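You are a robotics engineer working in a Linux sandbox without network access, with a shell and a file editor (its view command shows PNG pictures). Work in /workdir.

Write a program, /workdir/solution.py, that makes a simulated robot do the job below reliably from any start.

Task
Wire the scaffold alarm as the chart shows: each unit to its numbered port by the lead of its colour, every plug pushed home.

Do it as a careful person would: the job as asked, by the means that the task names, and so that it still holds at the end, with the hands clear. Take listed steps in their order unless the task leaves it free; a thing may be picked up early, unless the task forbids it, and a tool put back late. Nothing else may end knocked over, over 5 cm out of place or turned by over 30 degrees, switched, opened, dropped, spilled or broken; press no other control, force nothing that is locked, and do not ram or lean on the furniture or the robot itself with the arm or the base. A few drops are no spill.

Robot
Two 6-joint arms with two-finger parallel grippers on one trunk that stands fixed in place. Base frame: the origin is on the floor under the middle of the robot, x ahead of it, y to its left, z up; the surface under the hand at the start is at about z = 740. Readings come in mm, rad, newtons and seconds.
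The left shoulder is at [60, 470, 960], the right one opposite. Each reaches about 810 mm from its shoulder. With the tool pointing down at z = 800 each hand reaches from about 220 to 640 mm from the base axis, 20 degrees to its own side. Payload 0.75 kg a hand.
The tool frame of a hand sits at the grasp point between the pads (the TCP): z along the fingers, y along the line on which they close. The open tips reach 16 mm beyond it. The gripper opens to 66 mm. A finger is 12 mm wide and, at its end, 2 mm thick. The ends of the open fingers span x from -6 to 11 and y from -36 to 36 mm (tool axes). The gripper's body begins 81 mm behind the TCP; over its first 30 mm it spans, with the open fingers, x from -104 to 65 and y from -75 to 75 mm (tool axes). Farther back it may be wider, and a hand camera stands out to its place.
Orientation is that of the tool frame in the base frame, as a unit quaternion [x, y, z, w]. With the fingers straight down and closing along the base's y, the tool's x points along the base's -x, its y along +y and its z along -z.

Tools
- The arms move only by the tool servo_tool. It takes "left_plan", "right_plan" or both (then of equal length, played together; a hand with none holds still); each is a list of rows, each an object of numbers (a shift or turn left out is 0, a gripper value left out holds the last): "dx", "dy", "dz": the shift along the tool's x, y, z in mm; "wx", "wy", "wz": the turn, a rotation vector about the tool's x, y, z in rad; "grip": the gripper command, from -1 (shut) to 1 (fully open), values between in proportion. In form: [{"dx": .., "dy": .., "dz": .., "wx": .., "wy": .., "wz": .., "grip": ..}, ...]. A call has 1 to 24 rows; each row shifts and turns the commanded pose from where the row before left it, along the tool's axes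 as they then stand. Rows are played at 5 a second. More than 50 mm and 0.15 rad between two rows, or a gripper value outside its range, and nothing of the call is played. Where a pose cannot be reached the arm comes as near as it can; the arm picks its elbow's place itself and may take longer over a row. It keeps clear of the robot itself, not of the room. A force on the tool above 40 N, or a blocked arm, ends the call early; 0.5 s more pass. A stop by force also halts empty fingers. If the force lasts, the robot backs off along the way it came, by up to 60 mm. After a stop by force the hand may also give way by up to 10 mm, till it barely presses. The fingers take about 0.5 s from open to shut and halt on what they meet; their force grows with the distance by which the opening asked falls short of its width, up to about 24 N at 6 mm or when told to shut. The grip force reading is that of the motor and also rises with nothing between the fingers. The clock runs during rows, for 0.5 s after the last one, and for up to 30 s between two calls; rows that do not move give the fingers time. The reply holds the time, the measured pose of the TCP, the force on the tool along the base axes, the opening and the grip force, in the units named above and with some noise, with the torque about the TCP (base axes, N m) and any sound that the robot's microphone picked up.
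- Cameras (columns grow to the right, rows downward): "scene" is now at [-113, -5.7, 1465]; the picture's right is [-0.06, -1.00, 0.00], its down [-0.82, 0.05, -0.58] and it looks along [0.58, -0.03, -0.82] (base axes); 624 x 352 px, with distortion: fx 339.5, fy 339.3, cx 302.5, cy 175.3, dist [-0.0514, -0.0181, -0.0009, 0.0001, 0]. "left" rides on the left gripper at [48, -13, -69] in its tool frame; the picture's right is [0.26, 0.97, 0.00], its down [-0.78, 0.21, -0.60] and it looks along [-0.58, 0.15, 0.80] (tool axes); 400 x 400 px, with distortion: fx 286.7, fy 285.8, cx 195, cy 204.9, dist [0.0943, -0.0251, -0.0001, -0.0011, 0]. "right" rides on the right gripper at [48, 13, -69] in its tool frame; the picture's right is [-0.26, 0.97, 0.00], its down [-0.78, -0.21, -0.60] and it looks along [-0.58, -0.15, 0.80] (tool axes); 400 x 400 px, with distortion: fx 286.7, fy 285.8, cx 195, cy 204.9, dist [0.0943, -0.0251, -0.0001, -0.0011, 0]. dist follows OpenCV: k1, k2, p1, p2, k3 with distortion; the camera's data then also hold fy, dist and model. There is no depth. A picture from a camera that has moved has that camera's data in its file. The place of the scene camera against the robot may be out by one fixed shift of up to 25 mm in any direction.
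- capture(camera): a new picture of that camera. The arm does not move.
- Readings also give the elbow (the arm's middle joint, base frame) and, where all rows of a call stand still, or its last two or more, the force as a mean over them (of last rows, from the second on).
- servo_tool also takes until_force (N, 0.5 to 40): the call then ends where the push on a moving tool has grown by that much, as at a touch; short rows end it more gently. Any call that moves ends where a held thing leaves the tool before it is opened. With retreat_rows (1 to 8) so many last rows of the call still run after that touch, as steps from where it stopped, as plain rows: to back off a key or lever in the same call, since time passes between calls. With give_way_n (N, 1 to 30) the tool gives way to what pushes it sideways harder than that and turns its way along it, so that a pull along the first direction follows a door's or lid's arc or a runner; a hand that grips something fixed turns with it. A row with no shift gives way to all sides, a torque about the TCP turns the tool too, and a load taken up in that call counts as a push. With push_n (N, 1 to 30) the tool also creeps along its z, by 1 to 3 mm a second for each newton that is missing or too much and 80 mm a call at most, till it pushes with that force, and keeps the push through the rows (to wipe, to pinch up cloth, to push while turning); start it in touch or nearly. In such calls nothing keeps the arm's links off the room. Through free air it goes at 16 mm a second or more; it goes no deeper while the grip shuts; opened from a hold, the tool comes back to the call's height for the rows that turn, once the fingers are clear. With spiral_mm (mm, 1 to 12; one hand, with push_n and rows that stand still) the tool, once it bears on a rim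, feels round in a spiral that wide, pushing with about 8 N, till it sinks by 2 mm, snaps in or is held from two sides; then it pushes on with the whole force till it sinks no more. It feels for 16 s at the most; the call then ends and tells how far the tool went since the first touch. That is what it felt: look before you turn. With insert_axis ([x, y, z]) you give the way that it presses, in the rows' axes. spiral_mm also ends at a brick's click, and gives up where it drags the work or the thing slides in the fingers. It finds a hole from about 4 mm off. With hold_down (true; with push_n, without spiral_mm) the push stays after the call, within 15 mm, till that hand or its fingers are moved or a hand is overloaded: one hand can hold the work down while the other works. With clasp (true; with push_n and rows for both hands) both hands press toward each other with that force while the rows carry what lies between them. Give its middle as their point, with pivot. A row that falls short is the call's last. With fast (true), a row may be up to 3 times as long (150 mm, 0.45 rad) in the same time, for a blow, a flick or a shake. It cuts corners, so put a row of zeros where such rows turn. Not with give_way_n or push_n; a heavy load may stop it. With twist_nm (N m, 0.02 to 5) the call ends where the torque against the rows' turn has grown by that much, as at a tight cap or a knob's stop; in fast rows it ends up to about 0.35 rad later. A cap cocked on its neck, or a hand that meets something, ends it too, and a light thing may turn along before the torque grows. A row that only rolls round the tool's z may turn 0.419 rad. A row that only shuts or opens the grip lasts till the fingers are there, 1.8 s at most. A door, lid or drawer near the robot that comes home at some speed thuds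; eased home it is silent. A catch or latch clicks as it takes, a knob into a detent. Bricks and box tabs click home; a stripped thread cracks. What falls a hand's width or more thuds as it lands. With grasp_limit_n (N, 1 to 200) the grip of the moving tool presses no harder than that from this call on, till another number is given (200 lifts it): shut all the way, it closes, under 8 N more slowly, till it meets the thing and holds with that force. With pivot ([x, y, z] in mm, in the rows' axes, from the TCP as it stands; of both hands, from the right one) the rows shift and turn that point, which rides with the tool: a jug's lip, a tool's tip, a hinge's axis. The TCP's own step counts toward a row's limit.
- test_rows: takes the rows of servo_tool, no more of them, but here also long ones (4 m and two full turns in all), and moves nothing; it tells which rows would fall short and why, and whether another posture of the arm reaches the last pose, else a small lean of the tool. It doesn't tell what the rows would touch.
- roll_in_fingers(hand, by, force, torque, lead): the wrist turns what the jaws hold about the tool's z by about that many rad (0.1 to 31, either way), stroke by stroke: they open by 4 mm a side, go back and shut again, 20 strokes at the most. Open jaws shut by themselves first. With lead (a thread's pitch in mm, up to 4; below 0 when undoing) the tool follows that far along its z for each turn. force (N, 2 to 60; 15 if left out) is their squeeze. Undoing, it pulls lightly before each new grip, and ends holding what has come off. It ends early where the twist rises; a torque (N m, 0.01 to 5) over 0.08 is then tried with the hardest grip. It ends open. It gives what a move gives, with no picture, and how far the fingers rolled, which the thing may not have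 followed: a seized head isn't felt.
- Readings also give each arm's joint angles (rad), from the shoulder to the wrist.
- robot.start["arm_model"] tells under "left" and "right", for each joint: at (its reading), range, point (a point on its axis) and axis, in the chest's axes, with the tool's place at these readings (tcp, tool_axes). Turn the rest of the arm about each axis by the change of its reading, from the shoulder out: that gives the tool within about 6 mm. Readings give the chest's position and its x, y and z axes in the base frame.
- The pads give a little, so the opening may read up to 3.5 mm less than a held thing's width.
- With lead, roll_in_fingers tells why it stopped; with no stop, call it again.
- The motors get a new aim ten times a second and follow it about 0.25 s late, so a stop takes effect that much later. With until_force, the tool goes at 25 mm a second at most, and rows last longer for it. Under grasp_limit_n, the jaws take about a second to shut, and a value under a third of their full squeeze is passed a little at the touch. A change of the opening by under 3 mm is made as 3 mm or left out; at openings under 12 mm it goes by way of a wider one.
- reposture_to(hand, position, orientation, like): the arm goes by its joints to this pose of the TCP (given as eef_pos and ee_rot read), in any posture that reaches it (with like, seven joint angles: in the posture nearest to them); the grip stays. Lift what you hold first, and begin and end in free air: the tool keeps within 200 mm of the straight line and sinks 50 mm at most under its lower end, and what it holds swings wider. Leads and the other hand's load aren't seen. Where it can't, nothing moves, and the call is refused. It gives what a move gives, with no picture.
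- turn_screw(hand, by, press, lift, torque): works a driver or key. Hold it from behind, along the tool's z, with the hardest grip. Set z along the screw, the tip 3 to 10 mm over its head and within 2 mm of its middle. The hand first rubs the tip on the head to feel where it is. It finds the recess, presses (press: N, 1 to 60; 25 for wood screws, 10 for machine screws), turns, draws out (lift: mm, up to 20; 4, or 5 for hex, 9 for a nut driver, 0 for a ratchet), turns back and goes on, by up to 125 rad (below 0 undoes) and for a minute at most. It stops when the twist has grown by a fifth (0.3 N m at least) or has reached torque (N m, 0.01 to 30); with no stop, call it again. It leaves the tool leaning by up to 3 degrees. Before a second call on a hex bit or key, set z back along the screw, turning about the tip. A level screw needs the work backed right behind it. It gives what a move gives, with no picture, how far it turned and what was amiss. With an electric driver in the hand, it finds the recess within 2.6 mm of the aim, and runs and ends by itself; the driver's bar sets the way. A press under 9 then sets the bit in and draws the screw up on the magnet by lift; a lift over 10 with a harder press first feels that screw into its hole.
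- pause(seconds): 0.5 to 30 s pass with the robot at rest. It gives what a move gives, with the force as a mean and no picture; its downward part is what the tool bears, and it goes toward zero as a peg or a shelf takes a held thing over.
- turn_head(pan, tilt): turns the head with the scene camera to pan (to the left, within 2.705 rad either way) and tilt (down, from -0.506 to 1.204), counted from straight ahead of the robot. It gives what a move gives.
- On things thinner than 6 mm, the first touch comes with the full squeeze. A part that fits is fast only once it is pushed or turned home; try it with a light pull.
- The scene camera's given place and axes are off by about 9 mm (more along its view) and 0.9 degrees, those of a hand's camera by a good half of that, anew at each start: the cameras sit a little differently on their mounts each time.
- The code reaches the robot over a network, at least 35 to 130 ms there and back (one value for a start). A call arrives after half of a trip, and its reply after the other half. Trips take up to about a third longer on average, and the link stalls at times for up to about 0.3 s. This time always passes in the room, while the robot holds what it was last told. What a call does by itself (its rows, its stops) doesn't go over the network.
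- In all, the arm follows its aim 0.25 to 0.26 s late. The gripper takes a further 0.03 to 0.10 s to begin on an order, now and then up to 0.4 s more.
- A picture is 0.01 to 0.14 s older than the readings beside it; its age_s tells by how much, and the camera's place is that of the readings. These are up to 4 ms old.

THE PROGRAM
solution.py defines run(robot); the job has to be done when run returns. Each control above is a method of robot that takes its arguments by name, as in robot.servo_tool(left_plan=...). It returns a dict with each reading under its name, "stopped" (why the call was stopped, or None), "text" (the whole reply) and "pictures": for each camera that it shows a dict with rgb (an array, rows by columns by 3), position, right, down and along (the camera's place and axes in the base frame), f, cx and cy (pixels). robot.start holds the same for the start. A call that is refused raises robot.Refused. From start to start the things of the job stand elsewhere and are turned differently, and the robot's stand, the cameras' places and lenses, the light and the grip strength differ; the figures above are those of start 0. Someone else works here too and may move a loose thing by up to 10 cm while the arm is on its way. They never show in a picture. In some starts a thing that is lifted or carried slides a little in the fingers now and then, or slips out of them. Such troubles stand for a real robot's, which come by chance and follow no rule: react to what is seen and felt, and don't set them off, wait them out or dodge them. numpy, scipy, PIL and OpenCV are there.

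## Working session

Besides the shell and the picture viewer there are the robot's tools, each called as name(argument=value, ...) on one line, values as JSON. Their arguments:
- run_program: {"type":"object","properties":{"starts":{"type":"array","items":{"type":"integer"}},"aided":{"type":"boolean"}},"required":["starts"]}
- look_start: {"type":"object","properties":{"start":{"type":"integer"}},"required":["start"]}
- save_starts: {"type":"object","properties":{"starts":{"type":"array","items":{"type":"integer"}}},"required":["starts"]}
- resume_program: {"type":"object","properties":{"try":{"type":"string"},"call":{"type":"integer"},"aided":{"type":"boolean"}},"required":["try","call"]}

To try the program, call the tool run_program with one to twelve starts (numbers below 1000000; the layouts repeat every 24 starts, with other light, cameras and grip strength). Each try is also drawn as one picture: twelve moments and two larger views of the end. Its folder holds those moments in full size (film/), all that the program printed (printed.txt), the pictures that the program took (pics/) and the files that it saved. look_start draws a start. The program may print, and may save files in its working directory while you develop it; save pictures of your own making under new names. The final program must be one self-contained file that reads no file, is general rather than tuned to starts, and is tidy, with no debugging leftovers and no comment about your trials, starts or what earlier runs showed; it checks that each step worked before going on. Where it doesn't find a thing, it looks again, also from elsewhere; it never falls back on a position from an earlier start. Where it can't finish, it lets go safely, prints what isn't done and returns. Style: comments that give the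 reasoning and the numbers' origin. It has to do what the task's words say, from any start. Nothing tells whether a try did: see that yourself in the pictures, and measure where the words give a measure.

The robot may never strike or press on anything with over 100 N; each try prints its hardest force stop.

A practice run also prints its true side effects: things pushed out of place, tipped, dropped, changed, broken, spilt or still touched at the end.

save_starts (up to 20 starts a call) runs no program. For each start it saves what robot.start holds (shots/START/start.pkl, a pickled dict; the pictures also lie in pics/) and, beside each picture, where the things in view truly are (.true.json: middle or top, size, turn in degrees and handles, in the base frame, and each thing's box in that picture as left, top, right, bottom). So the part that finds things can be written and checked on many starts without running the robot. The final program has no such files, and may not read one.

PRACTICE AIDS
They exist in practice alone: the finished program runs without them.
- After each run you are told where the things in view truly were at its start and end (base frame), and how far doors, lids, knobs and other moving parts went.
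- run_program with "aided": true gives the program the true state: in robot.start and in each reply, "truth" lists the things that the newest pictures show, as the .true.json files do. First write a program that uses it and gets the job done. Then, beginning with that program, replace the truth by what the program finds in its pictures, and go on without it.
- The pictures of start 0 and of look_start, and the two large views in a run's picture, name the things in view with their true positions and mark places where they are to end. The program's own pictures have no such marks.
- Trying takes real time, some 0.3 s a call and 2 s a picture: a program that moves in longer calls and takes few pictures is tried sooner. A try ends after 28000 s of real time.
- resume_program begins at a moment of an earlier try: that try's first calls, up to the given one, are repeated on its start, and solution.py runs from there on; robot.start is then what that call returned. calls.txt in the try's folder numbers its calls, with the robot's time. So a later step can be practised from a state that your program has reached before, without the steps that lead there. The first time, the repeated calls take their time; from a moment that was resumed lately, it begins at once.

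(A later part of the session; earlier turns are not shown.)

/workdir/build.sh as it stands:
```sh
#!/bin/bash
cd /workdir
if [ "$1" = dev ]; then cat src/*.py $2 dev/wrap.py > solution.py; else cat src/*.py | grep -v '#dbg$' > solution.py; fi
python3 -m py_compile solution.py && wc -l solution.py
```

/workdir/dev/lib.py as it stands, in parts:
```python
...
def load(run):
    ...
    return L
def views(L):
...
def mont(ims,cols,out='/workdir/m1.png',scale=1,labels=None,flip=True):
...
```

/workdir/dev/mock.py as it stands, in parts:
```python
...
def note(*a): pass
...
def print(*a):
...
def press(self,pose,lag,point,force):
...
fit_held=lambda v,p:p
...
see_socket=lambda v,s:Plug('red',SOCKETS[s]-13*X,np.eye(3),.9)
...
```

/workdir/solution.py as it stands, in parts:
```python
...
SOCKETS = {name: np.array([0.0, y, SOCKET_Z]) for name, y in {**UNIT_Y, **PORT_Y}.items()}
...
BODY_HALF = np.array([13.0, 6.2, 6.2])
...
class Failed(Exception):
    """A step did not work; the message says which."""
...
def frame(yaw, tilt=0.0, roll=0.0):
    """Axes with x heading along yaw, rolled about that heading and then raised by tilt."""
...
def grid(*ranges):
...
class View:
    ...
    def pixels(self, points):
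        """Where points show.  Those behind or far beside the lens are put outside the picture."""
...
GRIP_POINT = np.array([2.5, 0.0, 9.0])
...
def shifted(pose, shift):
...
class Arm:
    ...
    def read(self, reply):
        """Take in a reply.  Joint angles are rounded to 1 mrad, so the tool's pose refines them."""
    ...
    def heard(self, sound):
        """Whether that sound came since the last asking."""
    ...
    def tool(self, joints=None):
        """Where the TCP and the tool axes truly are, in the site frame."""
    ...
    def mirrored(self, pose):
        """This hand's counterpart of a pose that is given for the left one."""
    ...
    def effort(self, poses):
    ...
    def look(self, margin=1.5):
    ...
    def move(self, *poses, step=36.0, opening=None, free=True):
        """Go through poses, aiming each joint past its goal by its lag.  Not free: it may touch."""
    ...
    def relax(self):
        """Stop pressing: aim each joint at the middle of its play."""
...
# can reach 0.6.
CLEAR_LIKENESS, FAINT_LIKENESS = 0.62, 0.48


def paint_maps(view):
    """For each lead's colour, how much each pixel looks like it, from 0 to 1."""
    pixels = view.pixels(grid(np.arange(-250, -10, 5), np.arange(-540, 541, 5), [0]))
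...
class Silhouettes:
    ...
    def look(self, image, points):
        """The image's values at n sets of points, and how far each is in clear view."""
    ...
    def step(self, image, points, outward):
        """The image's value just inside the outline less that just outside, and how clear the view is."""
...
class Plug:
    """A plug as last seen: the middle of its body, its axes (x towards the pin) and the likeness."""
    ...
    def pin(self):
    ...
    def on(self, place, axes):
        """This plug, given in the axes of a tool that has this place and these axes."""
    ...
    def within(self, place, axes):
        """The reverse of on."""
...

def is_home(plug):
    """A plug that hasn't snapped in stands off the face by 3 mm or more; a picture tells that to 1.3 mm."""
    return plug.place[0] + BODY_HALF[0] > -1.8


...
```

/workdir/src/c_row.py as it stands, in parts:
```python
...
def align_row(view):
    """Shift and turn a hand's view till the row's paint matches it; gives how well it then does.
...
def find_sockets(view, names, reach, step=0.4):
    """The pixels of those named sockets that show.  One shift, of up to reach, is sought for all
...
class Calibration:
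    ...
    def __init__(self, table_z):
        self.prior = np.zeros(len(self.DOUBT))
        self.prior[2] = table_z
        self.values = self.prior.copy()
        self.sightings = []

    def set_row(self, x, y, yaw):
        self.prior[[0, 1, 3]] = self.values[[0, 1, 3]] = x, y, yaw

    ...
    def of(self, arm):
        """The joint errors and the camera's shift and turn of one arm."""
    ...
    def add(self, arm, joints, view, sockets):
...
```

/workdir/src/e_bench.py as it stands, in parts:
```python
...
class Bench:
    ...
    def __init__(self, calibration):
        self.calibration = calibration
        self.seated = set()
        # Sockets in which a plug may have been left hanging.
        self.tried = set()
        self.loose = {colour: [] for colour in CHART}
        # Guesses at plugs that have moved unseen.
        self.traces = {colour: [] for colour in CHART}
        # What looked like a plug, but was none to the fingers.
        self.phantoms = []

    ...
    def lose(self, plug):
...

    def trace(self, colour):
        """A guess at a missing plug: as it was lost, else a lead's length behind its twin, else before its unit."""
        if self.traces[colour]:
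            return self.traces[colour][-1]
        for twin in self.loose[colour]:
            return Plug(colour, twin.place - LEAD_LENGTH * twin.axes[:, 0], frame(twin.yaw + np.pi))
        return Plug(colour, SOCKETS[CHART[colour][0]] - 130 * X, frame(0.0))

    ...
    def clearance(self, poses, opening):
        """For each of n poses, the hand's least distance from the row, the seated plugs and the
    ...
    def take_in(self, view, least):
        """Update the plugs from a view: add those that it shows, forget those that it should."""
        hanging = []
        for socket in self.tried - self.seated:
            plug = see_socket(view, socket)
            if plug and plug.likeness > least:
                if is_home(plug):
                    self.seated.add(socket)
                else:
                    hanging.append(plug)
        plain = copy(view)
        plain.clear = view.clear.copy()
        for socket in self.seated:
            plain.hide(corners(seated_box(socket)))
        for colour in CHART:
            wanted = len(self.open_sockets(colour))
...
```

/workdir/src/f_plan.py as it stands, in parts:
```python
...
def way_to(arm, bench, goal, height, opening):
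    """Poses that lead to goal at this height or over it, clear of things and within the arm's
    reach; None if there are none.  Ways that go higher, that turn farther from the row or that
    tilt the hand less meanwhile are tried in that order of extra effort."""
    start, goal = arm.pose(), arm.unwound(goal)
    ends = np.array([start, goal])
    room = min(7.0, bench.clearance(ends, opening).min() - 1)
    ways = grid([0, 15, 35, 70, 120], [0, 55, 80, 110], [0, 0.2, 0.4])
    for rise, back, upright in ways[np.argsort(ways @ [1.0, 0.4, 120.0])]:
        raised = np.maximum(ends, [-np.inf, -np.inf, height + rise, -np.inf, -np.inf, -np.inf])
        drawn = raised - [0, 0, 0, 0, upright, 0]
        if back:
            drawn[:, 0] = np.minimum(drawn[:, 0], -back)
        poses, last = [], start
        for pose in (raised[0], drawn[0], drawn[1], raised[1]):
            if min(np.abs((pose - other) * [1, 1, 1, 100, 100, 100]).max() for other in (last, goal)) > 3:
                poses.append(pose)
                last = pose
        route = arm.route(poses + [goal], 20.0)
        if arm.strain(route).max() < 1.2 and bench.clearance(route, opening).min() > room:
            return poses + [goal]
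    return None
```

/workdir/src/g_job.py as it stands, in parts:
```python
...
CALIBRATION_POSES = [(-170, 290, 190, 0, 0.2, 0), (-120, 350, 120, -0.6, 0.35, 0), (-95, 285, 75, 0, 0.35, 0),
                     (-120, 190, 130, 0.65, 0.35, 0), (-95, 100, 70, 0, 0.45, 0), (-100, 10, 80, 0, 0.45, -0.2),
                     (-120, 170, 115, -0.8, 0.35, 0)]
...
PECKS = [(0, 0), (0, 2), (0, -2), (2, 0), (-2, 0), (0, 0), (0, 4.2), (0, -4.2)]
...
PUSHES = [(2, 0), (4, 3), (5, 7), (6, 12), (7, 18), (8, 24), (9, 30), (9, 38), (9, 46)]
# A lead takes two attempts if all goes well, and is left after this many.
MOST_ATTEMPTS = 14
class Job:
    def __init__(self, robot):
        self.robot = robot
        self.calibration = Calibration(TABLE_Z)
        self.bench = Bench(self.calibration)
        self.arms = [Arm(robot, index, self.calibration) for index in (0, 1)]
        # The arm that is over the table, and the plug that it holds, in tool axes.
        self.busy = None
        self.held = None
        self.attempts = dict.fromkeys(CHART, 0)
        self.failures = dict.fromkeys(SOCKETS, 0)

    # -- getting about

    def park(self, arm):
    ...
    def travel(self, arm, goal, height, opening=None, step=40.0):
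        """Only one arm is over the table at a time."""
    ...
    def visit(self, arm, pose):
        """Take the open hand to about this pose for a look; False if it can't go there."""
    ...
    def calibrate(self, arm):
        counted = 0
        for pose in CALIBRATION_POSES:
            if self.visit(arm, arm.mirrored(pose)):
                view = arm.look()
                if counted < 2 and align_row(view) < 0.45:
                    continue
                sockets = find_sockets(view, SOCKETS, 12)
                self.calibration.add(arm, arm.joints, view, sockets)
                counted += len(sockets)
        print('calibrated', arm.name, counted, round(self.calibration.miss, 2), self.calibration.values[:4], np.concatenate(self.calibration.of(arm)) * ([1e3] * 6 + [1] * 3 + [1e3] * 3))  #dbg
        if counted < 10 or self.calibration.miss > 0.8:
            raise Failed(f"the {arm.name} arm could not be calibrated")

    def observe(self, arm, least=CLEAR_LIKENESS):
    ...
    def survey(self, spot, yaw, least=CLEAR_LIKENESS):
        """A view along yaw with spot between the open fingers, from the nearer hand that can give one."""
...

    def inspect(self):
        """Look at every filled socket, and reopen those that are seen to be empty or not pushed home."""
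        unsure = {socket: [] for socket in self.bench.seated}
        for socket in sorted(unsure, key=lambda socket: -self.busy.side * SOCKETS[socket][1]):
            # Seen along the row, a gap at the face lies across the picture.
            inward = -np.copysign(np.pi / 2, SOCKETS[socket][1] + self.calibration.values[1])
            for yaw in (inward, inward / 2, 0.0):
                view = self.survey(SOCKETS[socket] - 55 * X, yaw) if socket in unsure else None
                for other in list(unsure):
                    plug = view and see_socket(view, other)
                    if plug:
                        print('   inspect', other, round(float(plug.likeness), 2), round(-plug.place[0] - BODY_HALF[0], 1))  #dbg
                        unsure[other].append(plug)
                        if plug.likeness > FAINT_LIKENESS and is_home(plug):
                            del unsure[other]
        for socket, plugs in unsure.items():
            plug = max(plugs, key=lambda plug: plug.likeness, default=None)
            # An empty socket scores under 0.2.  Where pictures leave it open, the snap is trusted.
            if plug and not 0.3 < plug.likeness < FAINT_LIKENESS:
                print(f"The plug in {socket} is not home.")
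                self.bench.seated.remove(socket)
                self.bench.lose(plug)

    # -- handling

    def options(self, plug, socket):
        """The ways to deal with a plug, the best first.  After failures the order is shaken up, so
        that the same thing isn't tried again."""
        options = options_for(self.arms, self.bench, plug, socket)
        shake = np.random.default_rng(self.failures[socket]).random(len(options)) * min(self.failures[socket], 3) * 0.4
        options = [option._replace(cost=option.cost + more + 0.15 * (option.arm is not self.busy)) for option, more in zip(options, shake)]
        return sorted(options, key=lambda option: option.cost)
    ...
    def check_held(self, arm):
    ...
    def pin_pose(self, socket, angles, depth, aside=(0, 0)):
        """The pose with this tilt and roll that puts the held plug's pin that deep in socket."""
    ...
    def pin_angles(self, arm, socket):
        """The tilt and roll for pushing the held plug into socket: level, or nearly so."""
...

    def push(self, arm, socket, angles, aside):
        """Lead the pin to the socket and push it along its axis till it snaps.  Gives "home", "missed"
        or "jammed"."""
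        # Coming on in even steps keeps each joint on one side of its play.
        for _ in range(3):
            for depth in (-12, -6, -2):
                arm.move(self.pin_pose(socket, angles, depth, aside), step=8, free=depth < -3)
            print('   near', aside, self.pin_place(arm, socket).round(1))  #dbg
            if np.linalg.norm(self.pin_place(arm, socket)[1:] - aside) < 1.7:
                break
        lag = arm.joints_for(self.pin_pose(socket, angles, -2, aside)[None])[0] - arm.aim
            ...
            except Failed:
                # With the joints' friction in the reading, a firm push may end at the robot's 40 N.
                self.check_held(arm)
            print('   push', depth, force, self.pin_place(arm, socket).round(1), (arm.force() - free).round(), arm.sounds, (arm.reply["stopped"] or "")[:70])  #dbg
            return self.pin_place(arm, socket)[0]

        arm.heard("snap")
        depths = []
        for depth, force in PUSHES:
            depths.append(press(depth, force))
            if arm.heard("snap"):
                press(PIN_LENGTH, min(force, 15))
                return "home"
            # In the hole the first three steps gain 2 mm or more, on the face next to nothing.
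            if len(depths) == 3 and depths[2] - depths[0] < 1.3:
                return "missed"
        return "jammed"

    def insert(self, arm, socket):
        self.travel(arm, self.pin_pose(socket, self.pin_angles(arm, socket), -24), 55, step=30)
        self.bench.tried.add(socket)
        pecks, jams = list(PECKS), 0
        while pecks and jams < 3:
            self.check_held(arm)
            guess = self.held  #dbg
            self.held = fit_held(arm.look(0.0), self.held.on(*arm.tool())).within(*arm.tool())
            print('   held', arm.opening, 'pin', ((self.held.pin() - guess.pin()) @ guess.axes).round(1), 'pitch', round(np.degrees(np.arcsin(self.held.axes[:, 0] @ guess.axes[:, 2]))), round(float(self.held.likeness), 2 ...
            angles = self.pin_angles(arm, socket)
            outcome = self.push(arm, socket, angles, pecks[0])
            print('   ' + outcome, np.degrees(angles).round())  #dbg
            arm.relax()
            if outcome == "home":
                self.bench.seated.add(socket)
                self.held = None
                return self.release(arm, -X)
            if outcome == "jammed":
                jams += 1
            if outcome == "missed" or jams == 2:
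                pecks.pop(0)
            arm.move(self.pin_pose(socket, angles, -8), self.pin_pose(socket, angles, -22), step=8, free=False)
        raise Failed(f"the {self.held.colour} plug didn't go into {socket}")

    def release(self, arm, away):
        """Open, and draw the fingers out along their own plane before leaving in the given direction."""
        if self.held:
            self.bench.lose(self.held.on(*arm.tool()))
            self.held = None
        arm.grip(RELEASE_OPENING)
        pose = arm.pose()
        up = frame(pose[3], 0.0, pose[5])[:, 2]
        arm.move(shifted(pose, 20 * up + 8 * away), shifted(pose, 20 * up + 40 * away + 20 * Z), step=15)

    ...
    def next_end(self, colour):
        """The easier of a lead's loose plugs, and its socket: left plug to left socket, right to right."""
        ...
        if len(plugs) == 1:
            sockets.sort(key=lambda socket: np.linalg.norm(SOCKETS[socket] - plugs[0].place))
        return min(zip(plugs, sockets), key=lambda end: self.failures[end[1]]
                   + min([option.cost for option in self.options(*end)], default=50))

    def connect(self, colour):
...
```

View /workdir/m1.png

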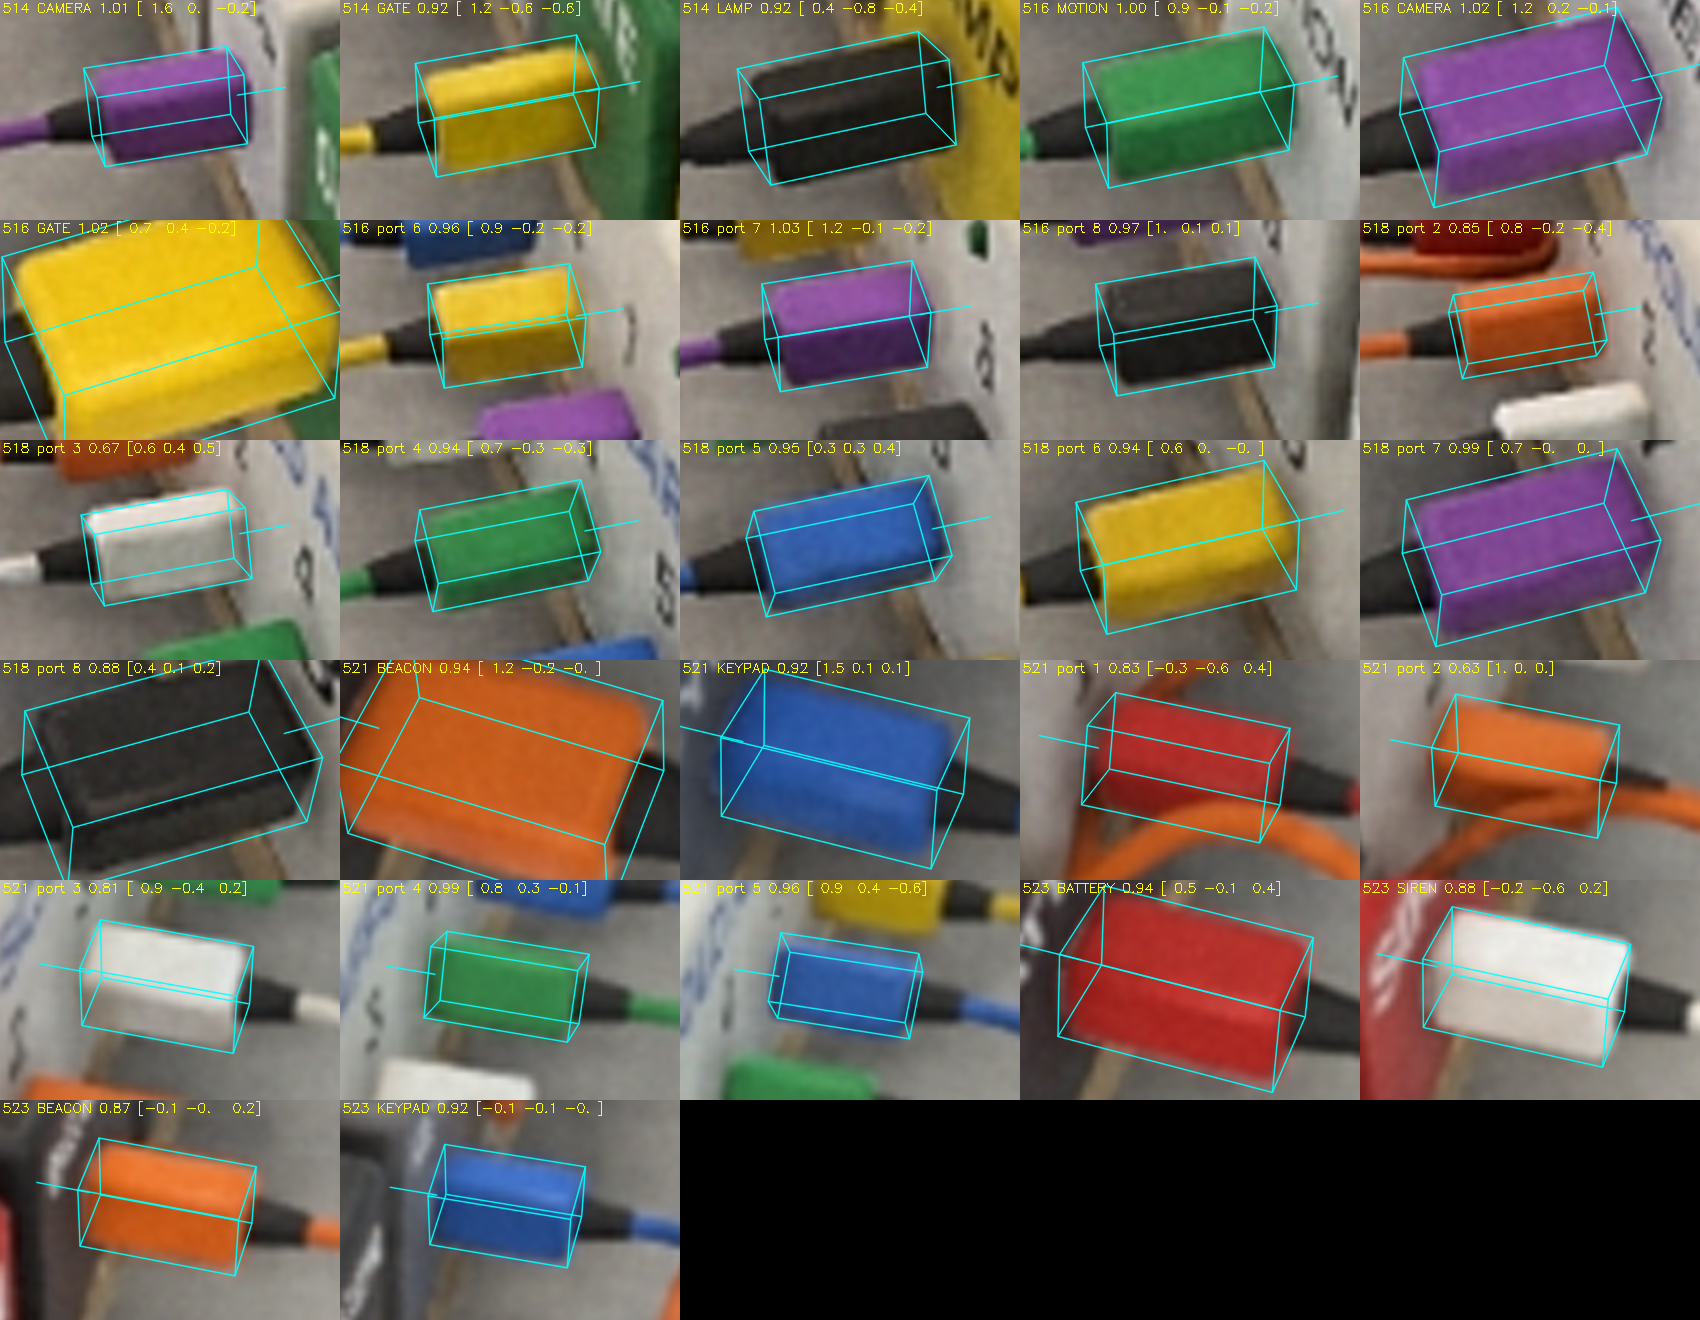

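```bash
cd /workdir
cat > dev/snap.py <<'E'
"""usage: snap.py RUN CALL 'code using job' -> solution.py that resumes the job's state after that call"""
import sys,os,pickle,base64,glob,subprocess,cv2,numpy as np
run,N,code=sys.argv[1],int(sys.argv[2]),sys.argv[3]
d=glob.glob(f'/workdir/runs/{run}*')[0]
cache=f'{d}/snap{N}.pkl'
if not os.path.exists(cache):
    L=pickle.load(open(d+'/log.pkl','rb'))
    for n,k,r in L['calls']:
        for p in (r.get('pictures') or {}).values(): p['rgb']=cv2.imdecode(p['rgb'],1)
    os.chdir('/tmp')
    G={'OFFLINE':True}
    exec(open(d+'/solution.py').read(),G)
    jobs=[];init=G['Job'].__init__
    def grab(s,r): jobs.append(s);init(s,r)
    G['Job'].__init__=grab
    class Stop(BaseException): pass
    aims={}
    class R:
        start=L['start'];i=0
        class Refused(Exception): pass
        def __getattr__(s,n):
            def f(**k):
                if s.i>=N: raise Stop
                m,kk,r=L['calls'][s.i];s.i+=1
                assert m==n,(s.i,m,n)
                for a in jobs[0].arms: aims[a.name]=a.aim.copy()
                return r
            return f
    try: G['run'](R())
    except Stop: pass
    j=jobs[0];P=lambda p:p and (p.colour,p.place,p.axes,float(p.likeness))
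    st=dict(L['start']);st['pictures']={k:{**p,'rgb':np.zeros((2,2,3))} for k,p in st['pictures'].items()}
    S=dict(start=st,cal=j.calibration.values,arms=[(aims[a.name],a.lags,{k:v for k,v in a.reply.items() if k!='pictures'}) for a in j.arms],
           busy=j.busy and j.busy.index,held=P(j.held),seated=j.bench.seated,tried=j.bench.tried,
           loose={c:[P(p) for p in ps] for c,ps in j.bench.loose.items()},traces={c:[P(p) for p in ps] for c,ps in j.bench.traces.items()},
           attempts=j.attempts,failures=j.failures,snaps=getattr(j,'snaps',[24,24,18,24]))
    pickle.dump(S,open(cache,'wb'))
blob=base64.b64encode(open(cache,'rb').read()).decode()
open('/tmp/resume.py','w').write(f'''
import pickle, base64
_S = pickle.loads(base64.b64decode("{blob}"))
def _prepare(job):
    job.calibration.values = _S['cal']
    for arm, (aim, lags, reply) in zip(job.arms, _S['arms']):
        arm.read(reply); arm.aim, arm.lags, arm.sounds = aim, lags, ''
    job.busy = None if _S['busy'] is None else job.arms[_S['busy']]
    job.held = _S['held'] and Plug(*_S['held'])
    job.bench.seated, job.bench.tried, job.attempts, job.failures, job.snaps = _S['seated'], _S['tried'], _S['attempts'], _S['failures'], _S['snaps']
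    job.bench.loose = {{c: [Plug(*p) for p in ps] for c, ps in _S['loose'].items()}}
    job.bench.traces = {{c: [Plug(*p) for p in ps] for c, ps in _S['traces'].items()}}
    arm = job.busy
    exec({code!r}, globals(), locals())
Job.prepare = _prepare
_init = Job.__init__
def _resumed(job, robot):
    robot.start = _S['start']; _init(job, robot)
Job.__init__ = _resumed
''')
subprocess.run(['/workdir/build.sh','dev','/tmp/resume.py'])
E
python3 - <<'E'
import re
p='/workdir/src/g_job.py'; s=open(p).read()
s=s.replace('''# A lead takes two attempts''','''# The cords of finished leads arch up to 80 mm over the table; a plug is carried over them.
CARRY_HEIGHT = 105.0
# A lead takes two attempts''')
s=s.replace('''        self.failures = dict.fromkeys(SOCKETS, 0)
''','''        self.failures = dict.fromkeys(SOCKETS, 0)
        # The forces at which plugs have snapped in so far.
        self.snaps = []
''')
s=s.replace('''    def push(self, arm, socket, angles, aside):
        """Lead the pin to the socket and push it along its axis till it snaps.  Gives "home", "missed"
        or "jammed"."""''','''    def push(self, arm, socket, angles, aside, most):
        """Lead the pin to the socket and push it along its axis, up to the given force, till it snaps.
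        Gives "home", "missed" or "jammed"."""''')
s=s.replace('''        for depth, force in PUSHES:
            depths.append(press(depth, force))
            if arm.heard("snap"):
''','''        for depth, force in (step for step in PUSHES if step[1] <= most):
            depths.append(press(depth, force))
            if arm.heard("snap"):
                self.snaps.append(force)
''')
old=s[s.index('    def insert(self, arm, socket):'):s.index('    def release(self, arm, away):')]
new='''    def bring(self, arm, socket):
        """Carry the held plug to a socket from above, so that it shoves no cord ahead of it."""
        self.travel(arm, self.pin_pose(socket, self.pin_angles(arm, socket), -17), CARRY_HEIGHT, step=30)

    def shed(self, arm, socket):
        """Rid the plug's front of a cord that it may have brought along: back away till the cord has
        sprung back, come again from above, and wipe down the face past the socket."""
        angles = self.pin_angles(arm, socket)
        arm.move(self.pin_pose(socket, angles, -80), step=20)
        arm.look()  #dbg
        self.bring(arm, socket)
        arm.look()  #dbg
        wipe = np.array([self.pin_pose(socket, angles, depth, (0, z)) for depth, z in ((-17, 16), (-5, 16), (-5, -9), (-24, -9), (-17, 0))])
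        if self.bench.clearance(wipe, arm.opening).min() > 2:
            arm.move(*wipe, step=12, free=False)

    def insert(self, arm, socket):
        self.bring(arm, socket)
        if socket in self.bench.proud:
            self.shed(arm, socket)
        self.bench.tried.add(socket)
        self.bench.proud.discard(socket)
        pecks, jams = list(PECKS), 0
        while pecks and jams < 4:
            self.check_held(arm)
            guess = self.held  #dbg
            self.held = fit_held(arm.look(0.0), self.held.on(*arm.tool())).within(*arm.tool())
            print('   held', arm.opening, 'pin', ((self.held.pin() - guess.pin()) @ guess.axes).round(1), 'pitch', round(np.degrees(np.arcsin(self.held.axes[:, 0] @ guess.axes[:, 2]))), round(float(self.held.likeness), 2), 'grip', ((GRIP_POINT - self.held.place) @ self.held.axes).round(1)); note(self.held, guess, socket)  #dbg
            angles = self.pin_angles(arm, socket)
            # A hard push would snap the plug in even on a cord, so at first it gets what most others took.
            usual = len(self.snaps) > 1 and not jams
            outcome = self.push(arm, socket, angles, pecks[0], max(np.percentile(self.snaps, 75), 12) if usual else np.inf)
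            print('   ' + outcome, np.degrees(angles).round())  #dbg
            arm.relax()
            if outcome == "home":
                self.bench.seated.add(socket)
                self.held = None
                return self.release(arm, -X)
            arm.move(self.pin_pose(socket, angles, -8), self.pin_pose(socket, angles, -17), step=8, free=False)
            if outcome == "jammed":
                jams += 1
                if usual:
                    self.shed(arm, socket)
            if outcome == "missed" or jams == 3:
                pecks.pop(0)
        raise Failed(f"the {self.held.colour} plug didn't go into {socket}")

'''
s=s.replace(old,new)
old=s[s.index('    def inspect(self):'):s.index('    # -- handling')]
new='''    def inspect(self):
        """Look at every filled socket, and reopen those that are seen to be empty or not pushed home."""
        unsure = {socket: [] for socket in self.bench.seated}
        for socket in sorted(unsure, key=lambda socket: -self.busy.side * SOCKETS[socket][1]):
            # Seen along the row, a gap at the face lies across the picture.
            inward = -np.copysign(np.pi / 2, SOCKETS[socket][1] + self.calibration.values[1])
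            for yaw, ahead in ((inward, 0), (inward, 70), (inward / 2, 0), (0.0, 0)):
                view = self.survey(SOCKETS[socket] - 55 * X - ahead * frame(yaw)[:, 0], yaw) if socket in unsure else None
                for other, (plug, gap) in socket_gaps(view, self.bench.seated).items() if view else ():
                    print('   inspect', other, round(float(plug.likeness), 2), round(-plug.place[0] - BODY_HALF[0], 1), round(gap, 1))  #dbg
                    if other in unsure:
                        unsure[other].append((plug, gap))
                        gaps = [gap for plug, gap in unsure[other] if plug.likeness > FAINT_LIKENESS]
                        # Half the limit will do from one picture.
                        if gaps and np.median(gaps) < HOME_GAP * min(len(gaps) / 2 + 0.1, 1):
                            del unsure[other]
        for socket, sights in unsure.items():
            plug, gap = max(sights, key=lambda sight: sight[0].likeness, default=(None, 0))
            # An empty socket scores under 0.2.  Where pictures leave it open, the snap is trusted.
            if plug and (plug.likeness < 0.3 or plug.likeness > FAINT_LIKENESS and gap > HOME_GAP):
                print(f"The plug in {socket} is not home.")
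                self.bench.reopen(socket, plug)

'''
s=s.replace(old,new)
s=s.replace('''        return min(zip(plugs, sockets), key=lambda end: self.failures[end[1]]
                   + min([option.cost for option in self.options(*end)], default=50))
''','''
        def cost(plug, socket):
            # A stiff cord would shove the other plug, who knows where, as its ends come together.
            shove = sum(max(np.linalg.norm(twin.place - plug.place) - np.linalg.norm(twin.place - SOCKETS[socket]), 0) for twin in plugs)
            return self.failures[socket] + shove / 80 + min([option.cost for option in self.options(plug, socket)], default=50)

        return min(zip(plugs, sockets), key=lambda end: cost(*end))
''')
s=s.replace('''        counted = 0
        for pose in CALIBRATION_POSES:
            if self.visit(arm, arm.mirrored(pose)):
                view = arm.look()
                if counted < 2 and align_row(view) < 0.45:
                    continue
                sockets = find_sockets(view, SOCKETS, 12)
                self.calibration.add(arm, arm.joints, view, sockets)
                counted += len(sockets)
        print('calibrated', arm.name, counted, round(self.calibration.miss, 2), self.calibration.values[:4], np.concatenate(self.calibration.of(arm)) * ([1e3] * 6 + [1] * 3 + [1e3] * 3))  #dbg
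        if counted < 10 or self.calibration.miss > 0.8:
            raise Failed(f"the {arm.name} arm could not be calibrated")
''','''        """Sight sockets from all calibration poses; if they don't fit together, begin anew a little aside."""
        for aside in (0 * X, -20 * X - 35 * Y + 10 * Z, -10 * X + 35 * Y + 20 * Z):
            values, sightings, counted = self.calibration.values.copy(), list(self.calibration.sightings), 0
            for pose in CALIBRATION_POSES:
                if self.visit(arm, arm.mirrored(shifted(pose, aside))):
                    view = arm.look()
                    if counted < 2 and align_row(view) < 0.45:
                        continue
                    sockets = find_sockets(view, SOCKETS, 12)
                    self.calibration.add(arm, arm.joints, view, sockets)
                    counted += len(sockets)
            print('calibrated', arm.name, counted, round(self.calibration.miss, 2), self.calibration.values[:4], np.concatenate(self.calibration.of(arm)) * ([1e3] * 6 + [1] * 3 + [1e3] * 3))  #dbg
            if counted >= 10 and self.calibration.miss < 0.8:
                return
            self.calibration.values, self.calibration.sightings = values, sightings
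        raise Failed(f"the {arm.name} arm could not be calibrated")
''')
open(p,'w').write(s)

p='/workdir/src/c_row.py'; s=open(p).read()
s=s.replace('''        self.sightings = []
''','''        self.sightings = []
        # How far the sightings lie from the fit, in pixels.
        self.miss = np.inf
''')
open(p,'w').write(s)

p='/workdir/src/d_plugs.py'; s=open(p).read()
old=s[s.index('def is_home(plug):'):]
new='''def face_gap(plug):
    return -plug.place[0] - BODY_HALF[0]


def socket_gaps(view, sockets):
    """For those of the sockets that show, the plug in each and its gap at the face.  A view is out by
    up to 1.5 mm as a whole, so a gap is counted from the level of the other plugs in it."""
    plugs = {socket: plug for socket in sockets if (plug := see_socket(view, socket))}
    sights = {}
    for socket, plug in plugs.items():
        level = [face_gap(other) for other in plugs.values() if other is not plug and other.likeness > CLEAR_LIKENESS]
        sights[socket] = plug, face_gap(plug) - np.median(level + [0.0] * (len(level) < 2))
    return sights
'''
s=s.replace(old,new)
s=s.replace('''CLEAR_LIKENESS, FAINT_LIKENESS = 0.62, 0.48
''','''CLEAR_LIKENESS, FAINT_LIKENESS = 0.62, 0.48
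# Plugs that are home show level to 0.3 mm.  One on a pinched cord stands 1.5 mm proud, and one that
# hasn't snapped in 3 mm or more.
HOME_GAP = 1.0
''')
open(p,'w').write(s)

p='/workdir/src/e_bench.py'; s=open(p).read()
s=s.replace('''        # Sockets in which a plug may have been left hanging.
        self.tried = set()
''','''        # Sockets in which a plug may have been left hanging, and those from which one stands proud.
        self.tried, self.proud = set(), set()
''')
s=s.replace('''    def trace(self, colour):''','''    def reopen(self, socket, plug):
        self.seated.remove(socket)
        self.proud.add(socket)
        self.lose(plug)

    def trace(self, colour):''')
s=s.replace('''                if is_home(plug):
''','''                if face_gap(plug) < HOME_GAP and socket not in self.proud:
''')
open(p,'w').write(s)

p='/workdir/src/f_plan.py'; s=open(p).read()
s=s.replace('''    """Poses that lead to goal at this height or over it, clear of things and within the arm's
    reach; None if there are none.  Ways that go higher, that turn farther from the row or that
    tilt the hand less meanwhile are tried in that order of extra effort."""''','''    """Poses that lead to goal at about this height, clear of things and within the arm's reach; None
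    if there are none.  Ways that go higher, that turn farther from the row, that tilt the hand less
    meanwhile or that go lower, down to 45 mm, are tried in the order of their extra effort."""''')
s=s.replace('''    ways = grid([0, 15, 35, 70, 120], [0, 55, 80, 110], [0, 0.2, 0.4])
    for rise, back, upright in ways[np.argsort(ways @ [1.0, 0.4, 120.0])]:''','''    ways = grid([rise for rise in (0, 15, 35, 70, 120, -25, -50) if height + rise >= 45], [0, 55, 80, 110], [0, 0.2, 0.4])
    for rise, back, upright in ways[np.argsort(np.abs(ways) @ [1.0, 0.4, 120.0] + 100 * (ways[:, 0] < 0))]:''')
open(p,'w').write(s)
E
grep -n "is_home" src/*.py dev/mock.py; time python3 dev/snap.py 014 299 "job.snaps=[24,24,18,24]; job.bring=lambda a,s,b=job.bring,n=[0]: (n.append(1), len(n)>2 and b(a,s)); job.insert(arm,'port 1'); job.inspect(); raise Failed('test over')"
```

```text
1755 solution.py
[299] cpu 44 pics 51
real	0m48.659s
user	0m44.096s
sys	0m1.117s
```

resume_program(try="014_start112", call=299)

```text
start 112: the program ran to its end; ended at 535 s after 43 calls; force stops 0; side effects: none; picture: runs/015_start112/film.png
truly, at the start (base frame, mm): red lead middle [438.0, 267.0, 743.0]; red plug middle [448.0, 448.0, 746.0], turned -47.0 degrees; red plug middle [429.0, 85.0, 746.0], turned -45.0 degrees; white lead middle [372.0, 316.0, 743.0]; white plug middle [405.0, 494.0, 746.0], turned -26.0 degrees; white plug middle [358.0, 134.0, 746.0], turned -1.0 degrees; orange lead middle [488.0, 233.0, 743.0]; orange plug middle [510.0, 413.0, 746.0], turned -52.0 degrees; orange plug middle [466.0, 52.0, 746.0], turned -52.0 degrees; blue lead middle [383.0, 195.0, 743.0]; blue plug middle [397.0, 377.0, 746.0], turned -6.0 degrees; blue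 plug middle [358.0, 15.0, 746.0], turned -18.0 degrees; green lead middle [505.0, -320.0, 743.0]; green plug middle [520.0, -138.0, 746.0], turned -49.0 degrees; green plug middle [490.0, -501.0, 746.0], turned -52.0 degrees; purple lead middle [482.0, -251.0, 745.0]
truly, at the end (base frame, mm): red lead middle [429.0, 227.0, 754.0]; red plug middle [434.0, 396.0, 746.0], turned -59.0 degrees; red plug middle [537.0, 126.0, 776.0], turned 105.0 degrees; white lead middle [372.0, 316.0, 743.0]; white plug middle [405.0, 494.0, 746.0], turned -26.0 degrees; white plug middle [358.0, 134.0, 746.0], turned -1.0 degrees; orange lead middle [486.0, 178.0, 786.0]; orange plug middle [537.0, 255.0, 776.0], turned 87.0 degrees; orange plug middle [537.0, 90.0, 776.0], turned 96.0 degrees; blue lead middle [380.0, 195.0, 743.0]; blue plug middle [397.0, 377.0, 746.0], turned 87.0 degrees; blue plug middle [358.0, 15.0, 746.0], turned -26.0 degrees; green lead middle [462.0, -111.0, 763.0]; green plug middle [537.0, 17.0, 776.0], turned 92.0 degrees; green plug middle [537.0, -190.0, 776.0], turned 97.0 degrees; purple lead middle [457.0, -167.0, 769.0]
[42] Giving up: test over
[43] Not done: red into BATTERY, white into SIREN, white into port 3, blue into KEYPAD, blue into port 5, yellow in
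[43] cpu 4 pics 9
```

```bash
cd /workdir && cat runs/015_start112/dbg.txt | cut -c1-120; python3 - <<'E'
import sys; sys.path.insert(0,'dev')
from lib import *
L=load('015_start112')
V=views(L)
mont([v.rgb for v in V[:8]],4,scale=1,labels=[v.meta['call'] for v in V])
E
```

```text
[1]    held 11.9 pin [ 0.1  0.1 -0.2] pitch 0 0.75 grip [-0.1 -0.5  2.7]
[4]    near (0, 0) [-2.8  0.9 -0.1]
[5]    push 2 0 [-0.3  0.1  0.2] [-4.  0.  1.]  
[6]    push 4 3 [1.8 0.1 0. ] [-8.  1.  1.]  
[7]    push 5 7 [ 3.  -0.1  0.1] [-12.   1.   2.]  
[8]    push 6 12 [ 4.  -0.1  0.1] [-18.   2.   1.]  
[9]    push 7 18 [ 4.5 -0.2 -0.1] [-19.  -5.   0.]  
[10]    push 8 24 [ 6.  -0.3  0.1] [-24.  -4.  -2.]  
[10]    jammed [26.  0.]
[18]    held 11.9 pin [ 0.1  0.1 -0.1] pitch 0 0.72 grip [-0.2 -0.5  2.8]
[21]    near (0, 0) [-2.6 -0.  -0.2]
[22]    push 2 0 [0.1 0.3 0.1] [-1.  1.  2.]  
[23]    push 4 3 [ 1.7  0.3 -0.2] [-2. -4.  1.]  
[24]    push 5 7 [ 3.1  0.  -0.1] [-10.   2.   1.]  
[25]    push 6 12 [ 3.9 -0.1  0.1] [-16.   2.  -1.]  
[26]    push 7 18 [ 5.3 -0.1 -0.1] [-17.  -1.  -3.]  
[27]    push 8 24 [ 8.7 -0.  -0.2] [-22.  -4.  -4.] snap 
[28]    push 9.0 15 [ 8.7  0.  -0.2] [-15.  -3.  -0.]  
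[28]    home [26.  0.]
[33]    inspect port 1 0.92 -0.2 0.1
[33]    inspect BEACON 0.79 -0.6 -0.5
[35]    inspect port 1 0.94 -1.4 -0.3
[35]    inspect port 4 0.98 -0.9 0.4
[35]    inspect port 2 0.83 -1.3 -0.2
[38]    inspect port 4 0.99 -0.9 0.0
[38]    inspect port 8 0.96 -0.8 0.1
[38]    inspect port 7 1.02 -0.9 -0.0
[38]    inspect MOTION 0.98 -1.2 -0.4
[40]    inspect CAMERA 1.02 -1.5 -0.2
[40]    inspect LAMP 0.89 -0.9 0.7
[40]    inspect port 8 0.94 -1.3 0.2
[40]    inspect MOTION 0.99 -1.9 -0.5
[42]    inspect CAMERA 1.03 -1.8 -1.3
[42]    inspect LAMP 0.93 -1.0 -0.1
[42] Giving up: test over
[43] Not done: red into BATTERY, white into SIREN, white into port 3, blue into KEYPAD, blue into port 5, yellow into GA
[43] cpu 4 pics 9
```

View /workdir/m1.png

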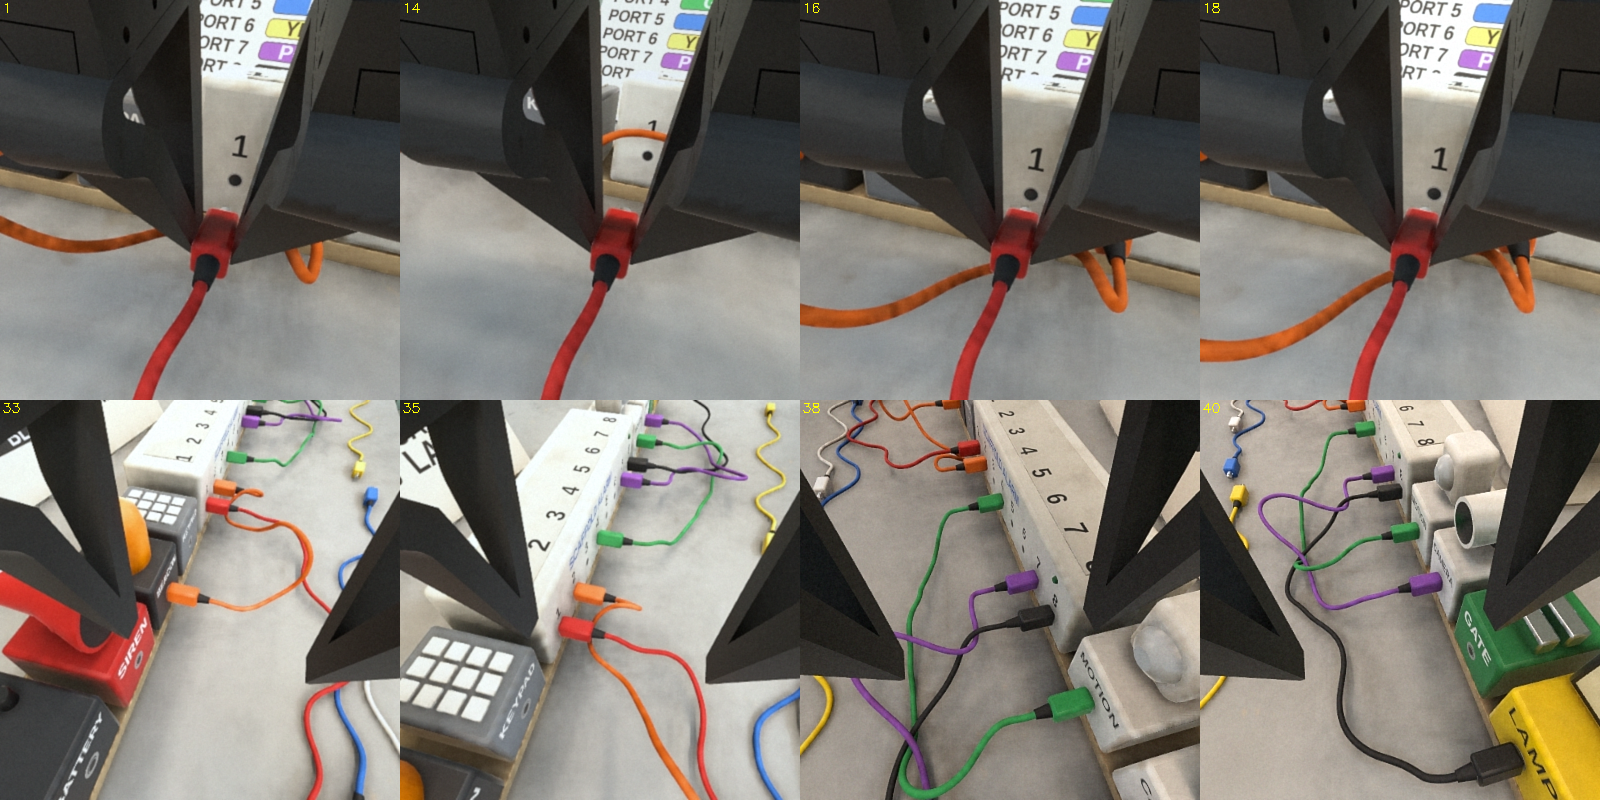

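```bash
cd /workdir && ./build.sh dev && timeout 550 python3 dev/mock.py '16' 2>&1 | tail -5; ./build.sh dev
```

```text
1736 solution.py
PLUG blue KEYPAD [-154.  379.    6.] 85 0.9 left cost 0.17 yaw, tilt, roll [85. 24.  0.] rest None
PLUG blue port 5 [-191.   16.    7.] -98 0.9 left cost 1.76 yaw, tilt, roll [-98.  36.   0.] rest None
PLUG yellow port 6 [-178.  -49.    6.] 88 0.9 right cost 0.75 yaw, tilt, roll [88. 20.  0.] rest None
PLUG yellow GATE [-198. -412.    8.] -98 0.9 right cost 0.39 yaw, tilt, roll [-98.  28.   0.] rest None
left set() rows 3344 7.434245586395264
1736 solution.py
```

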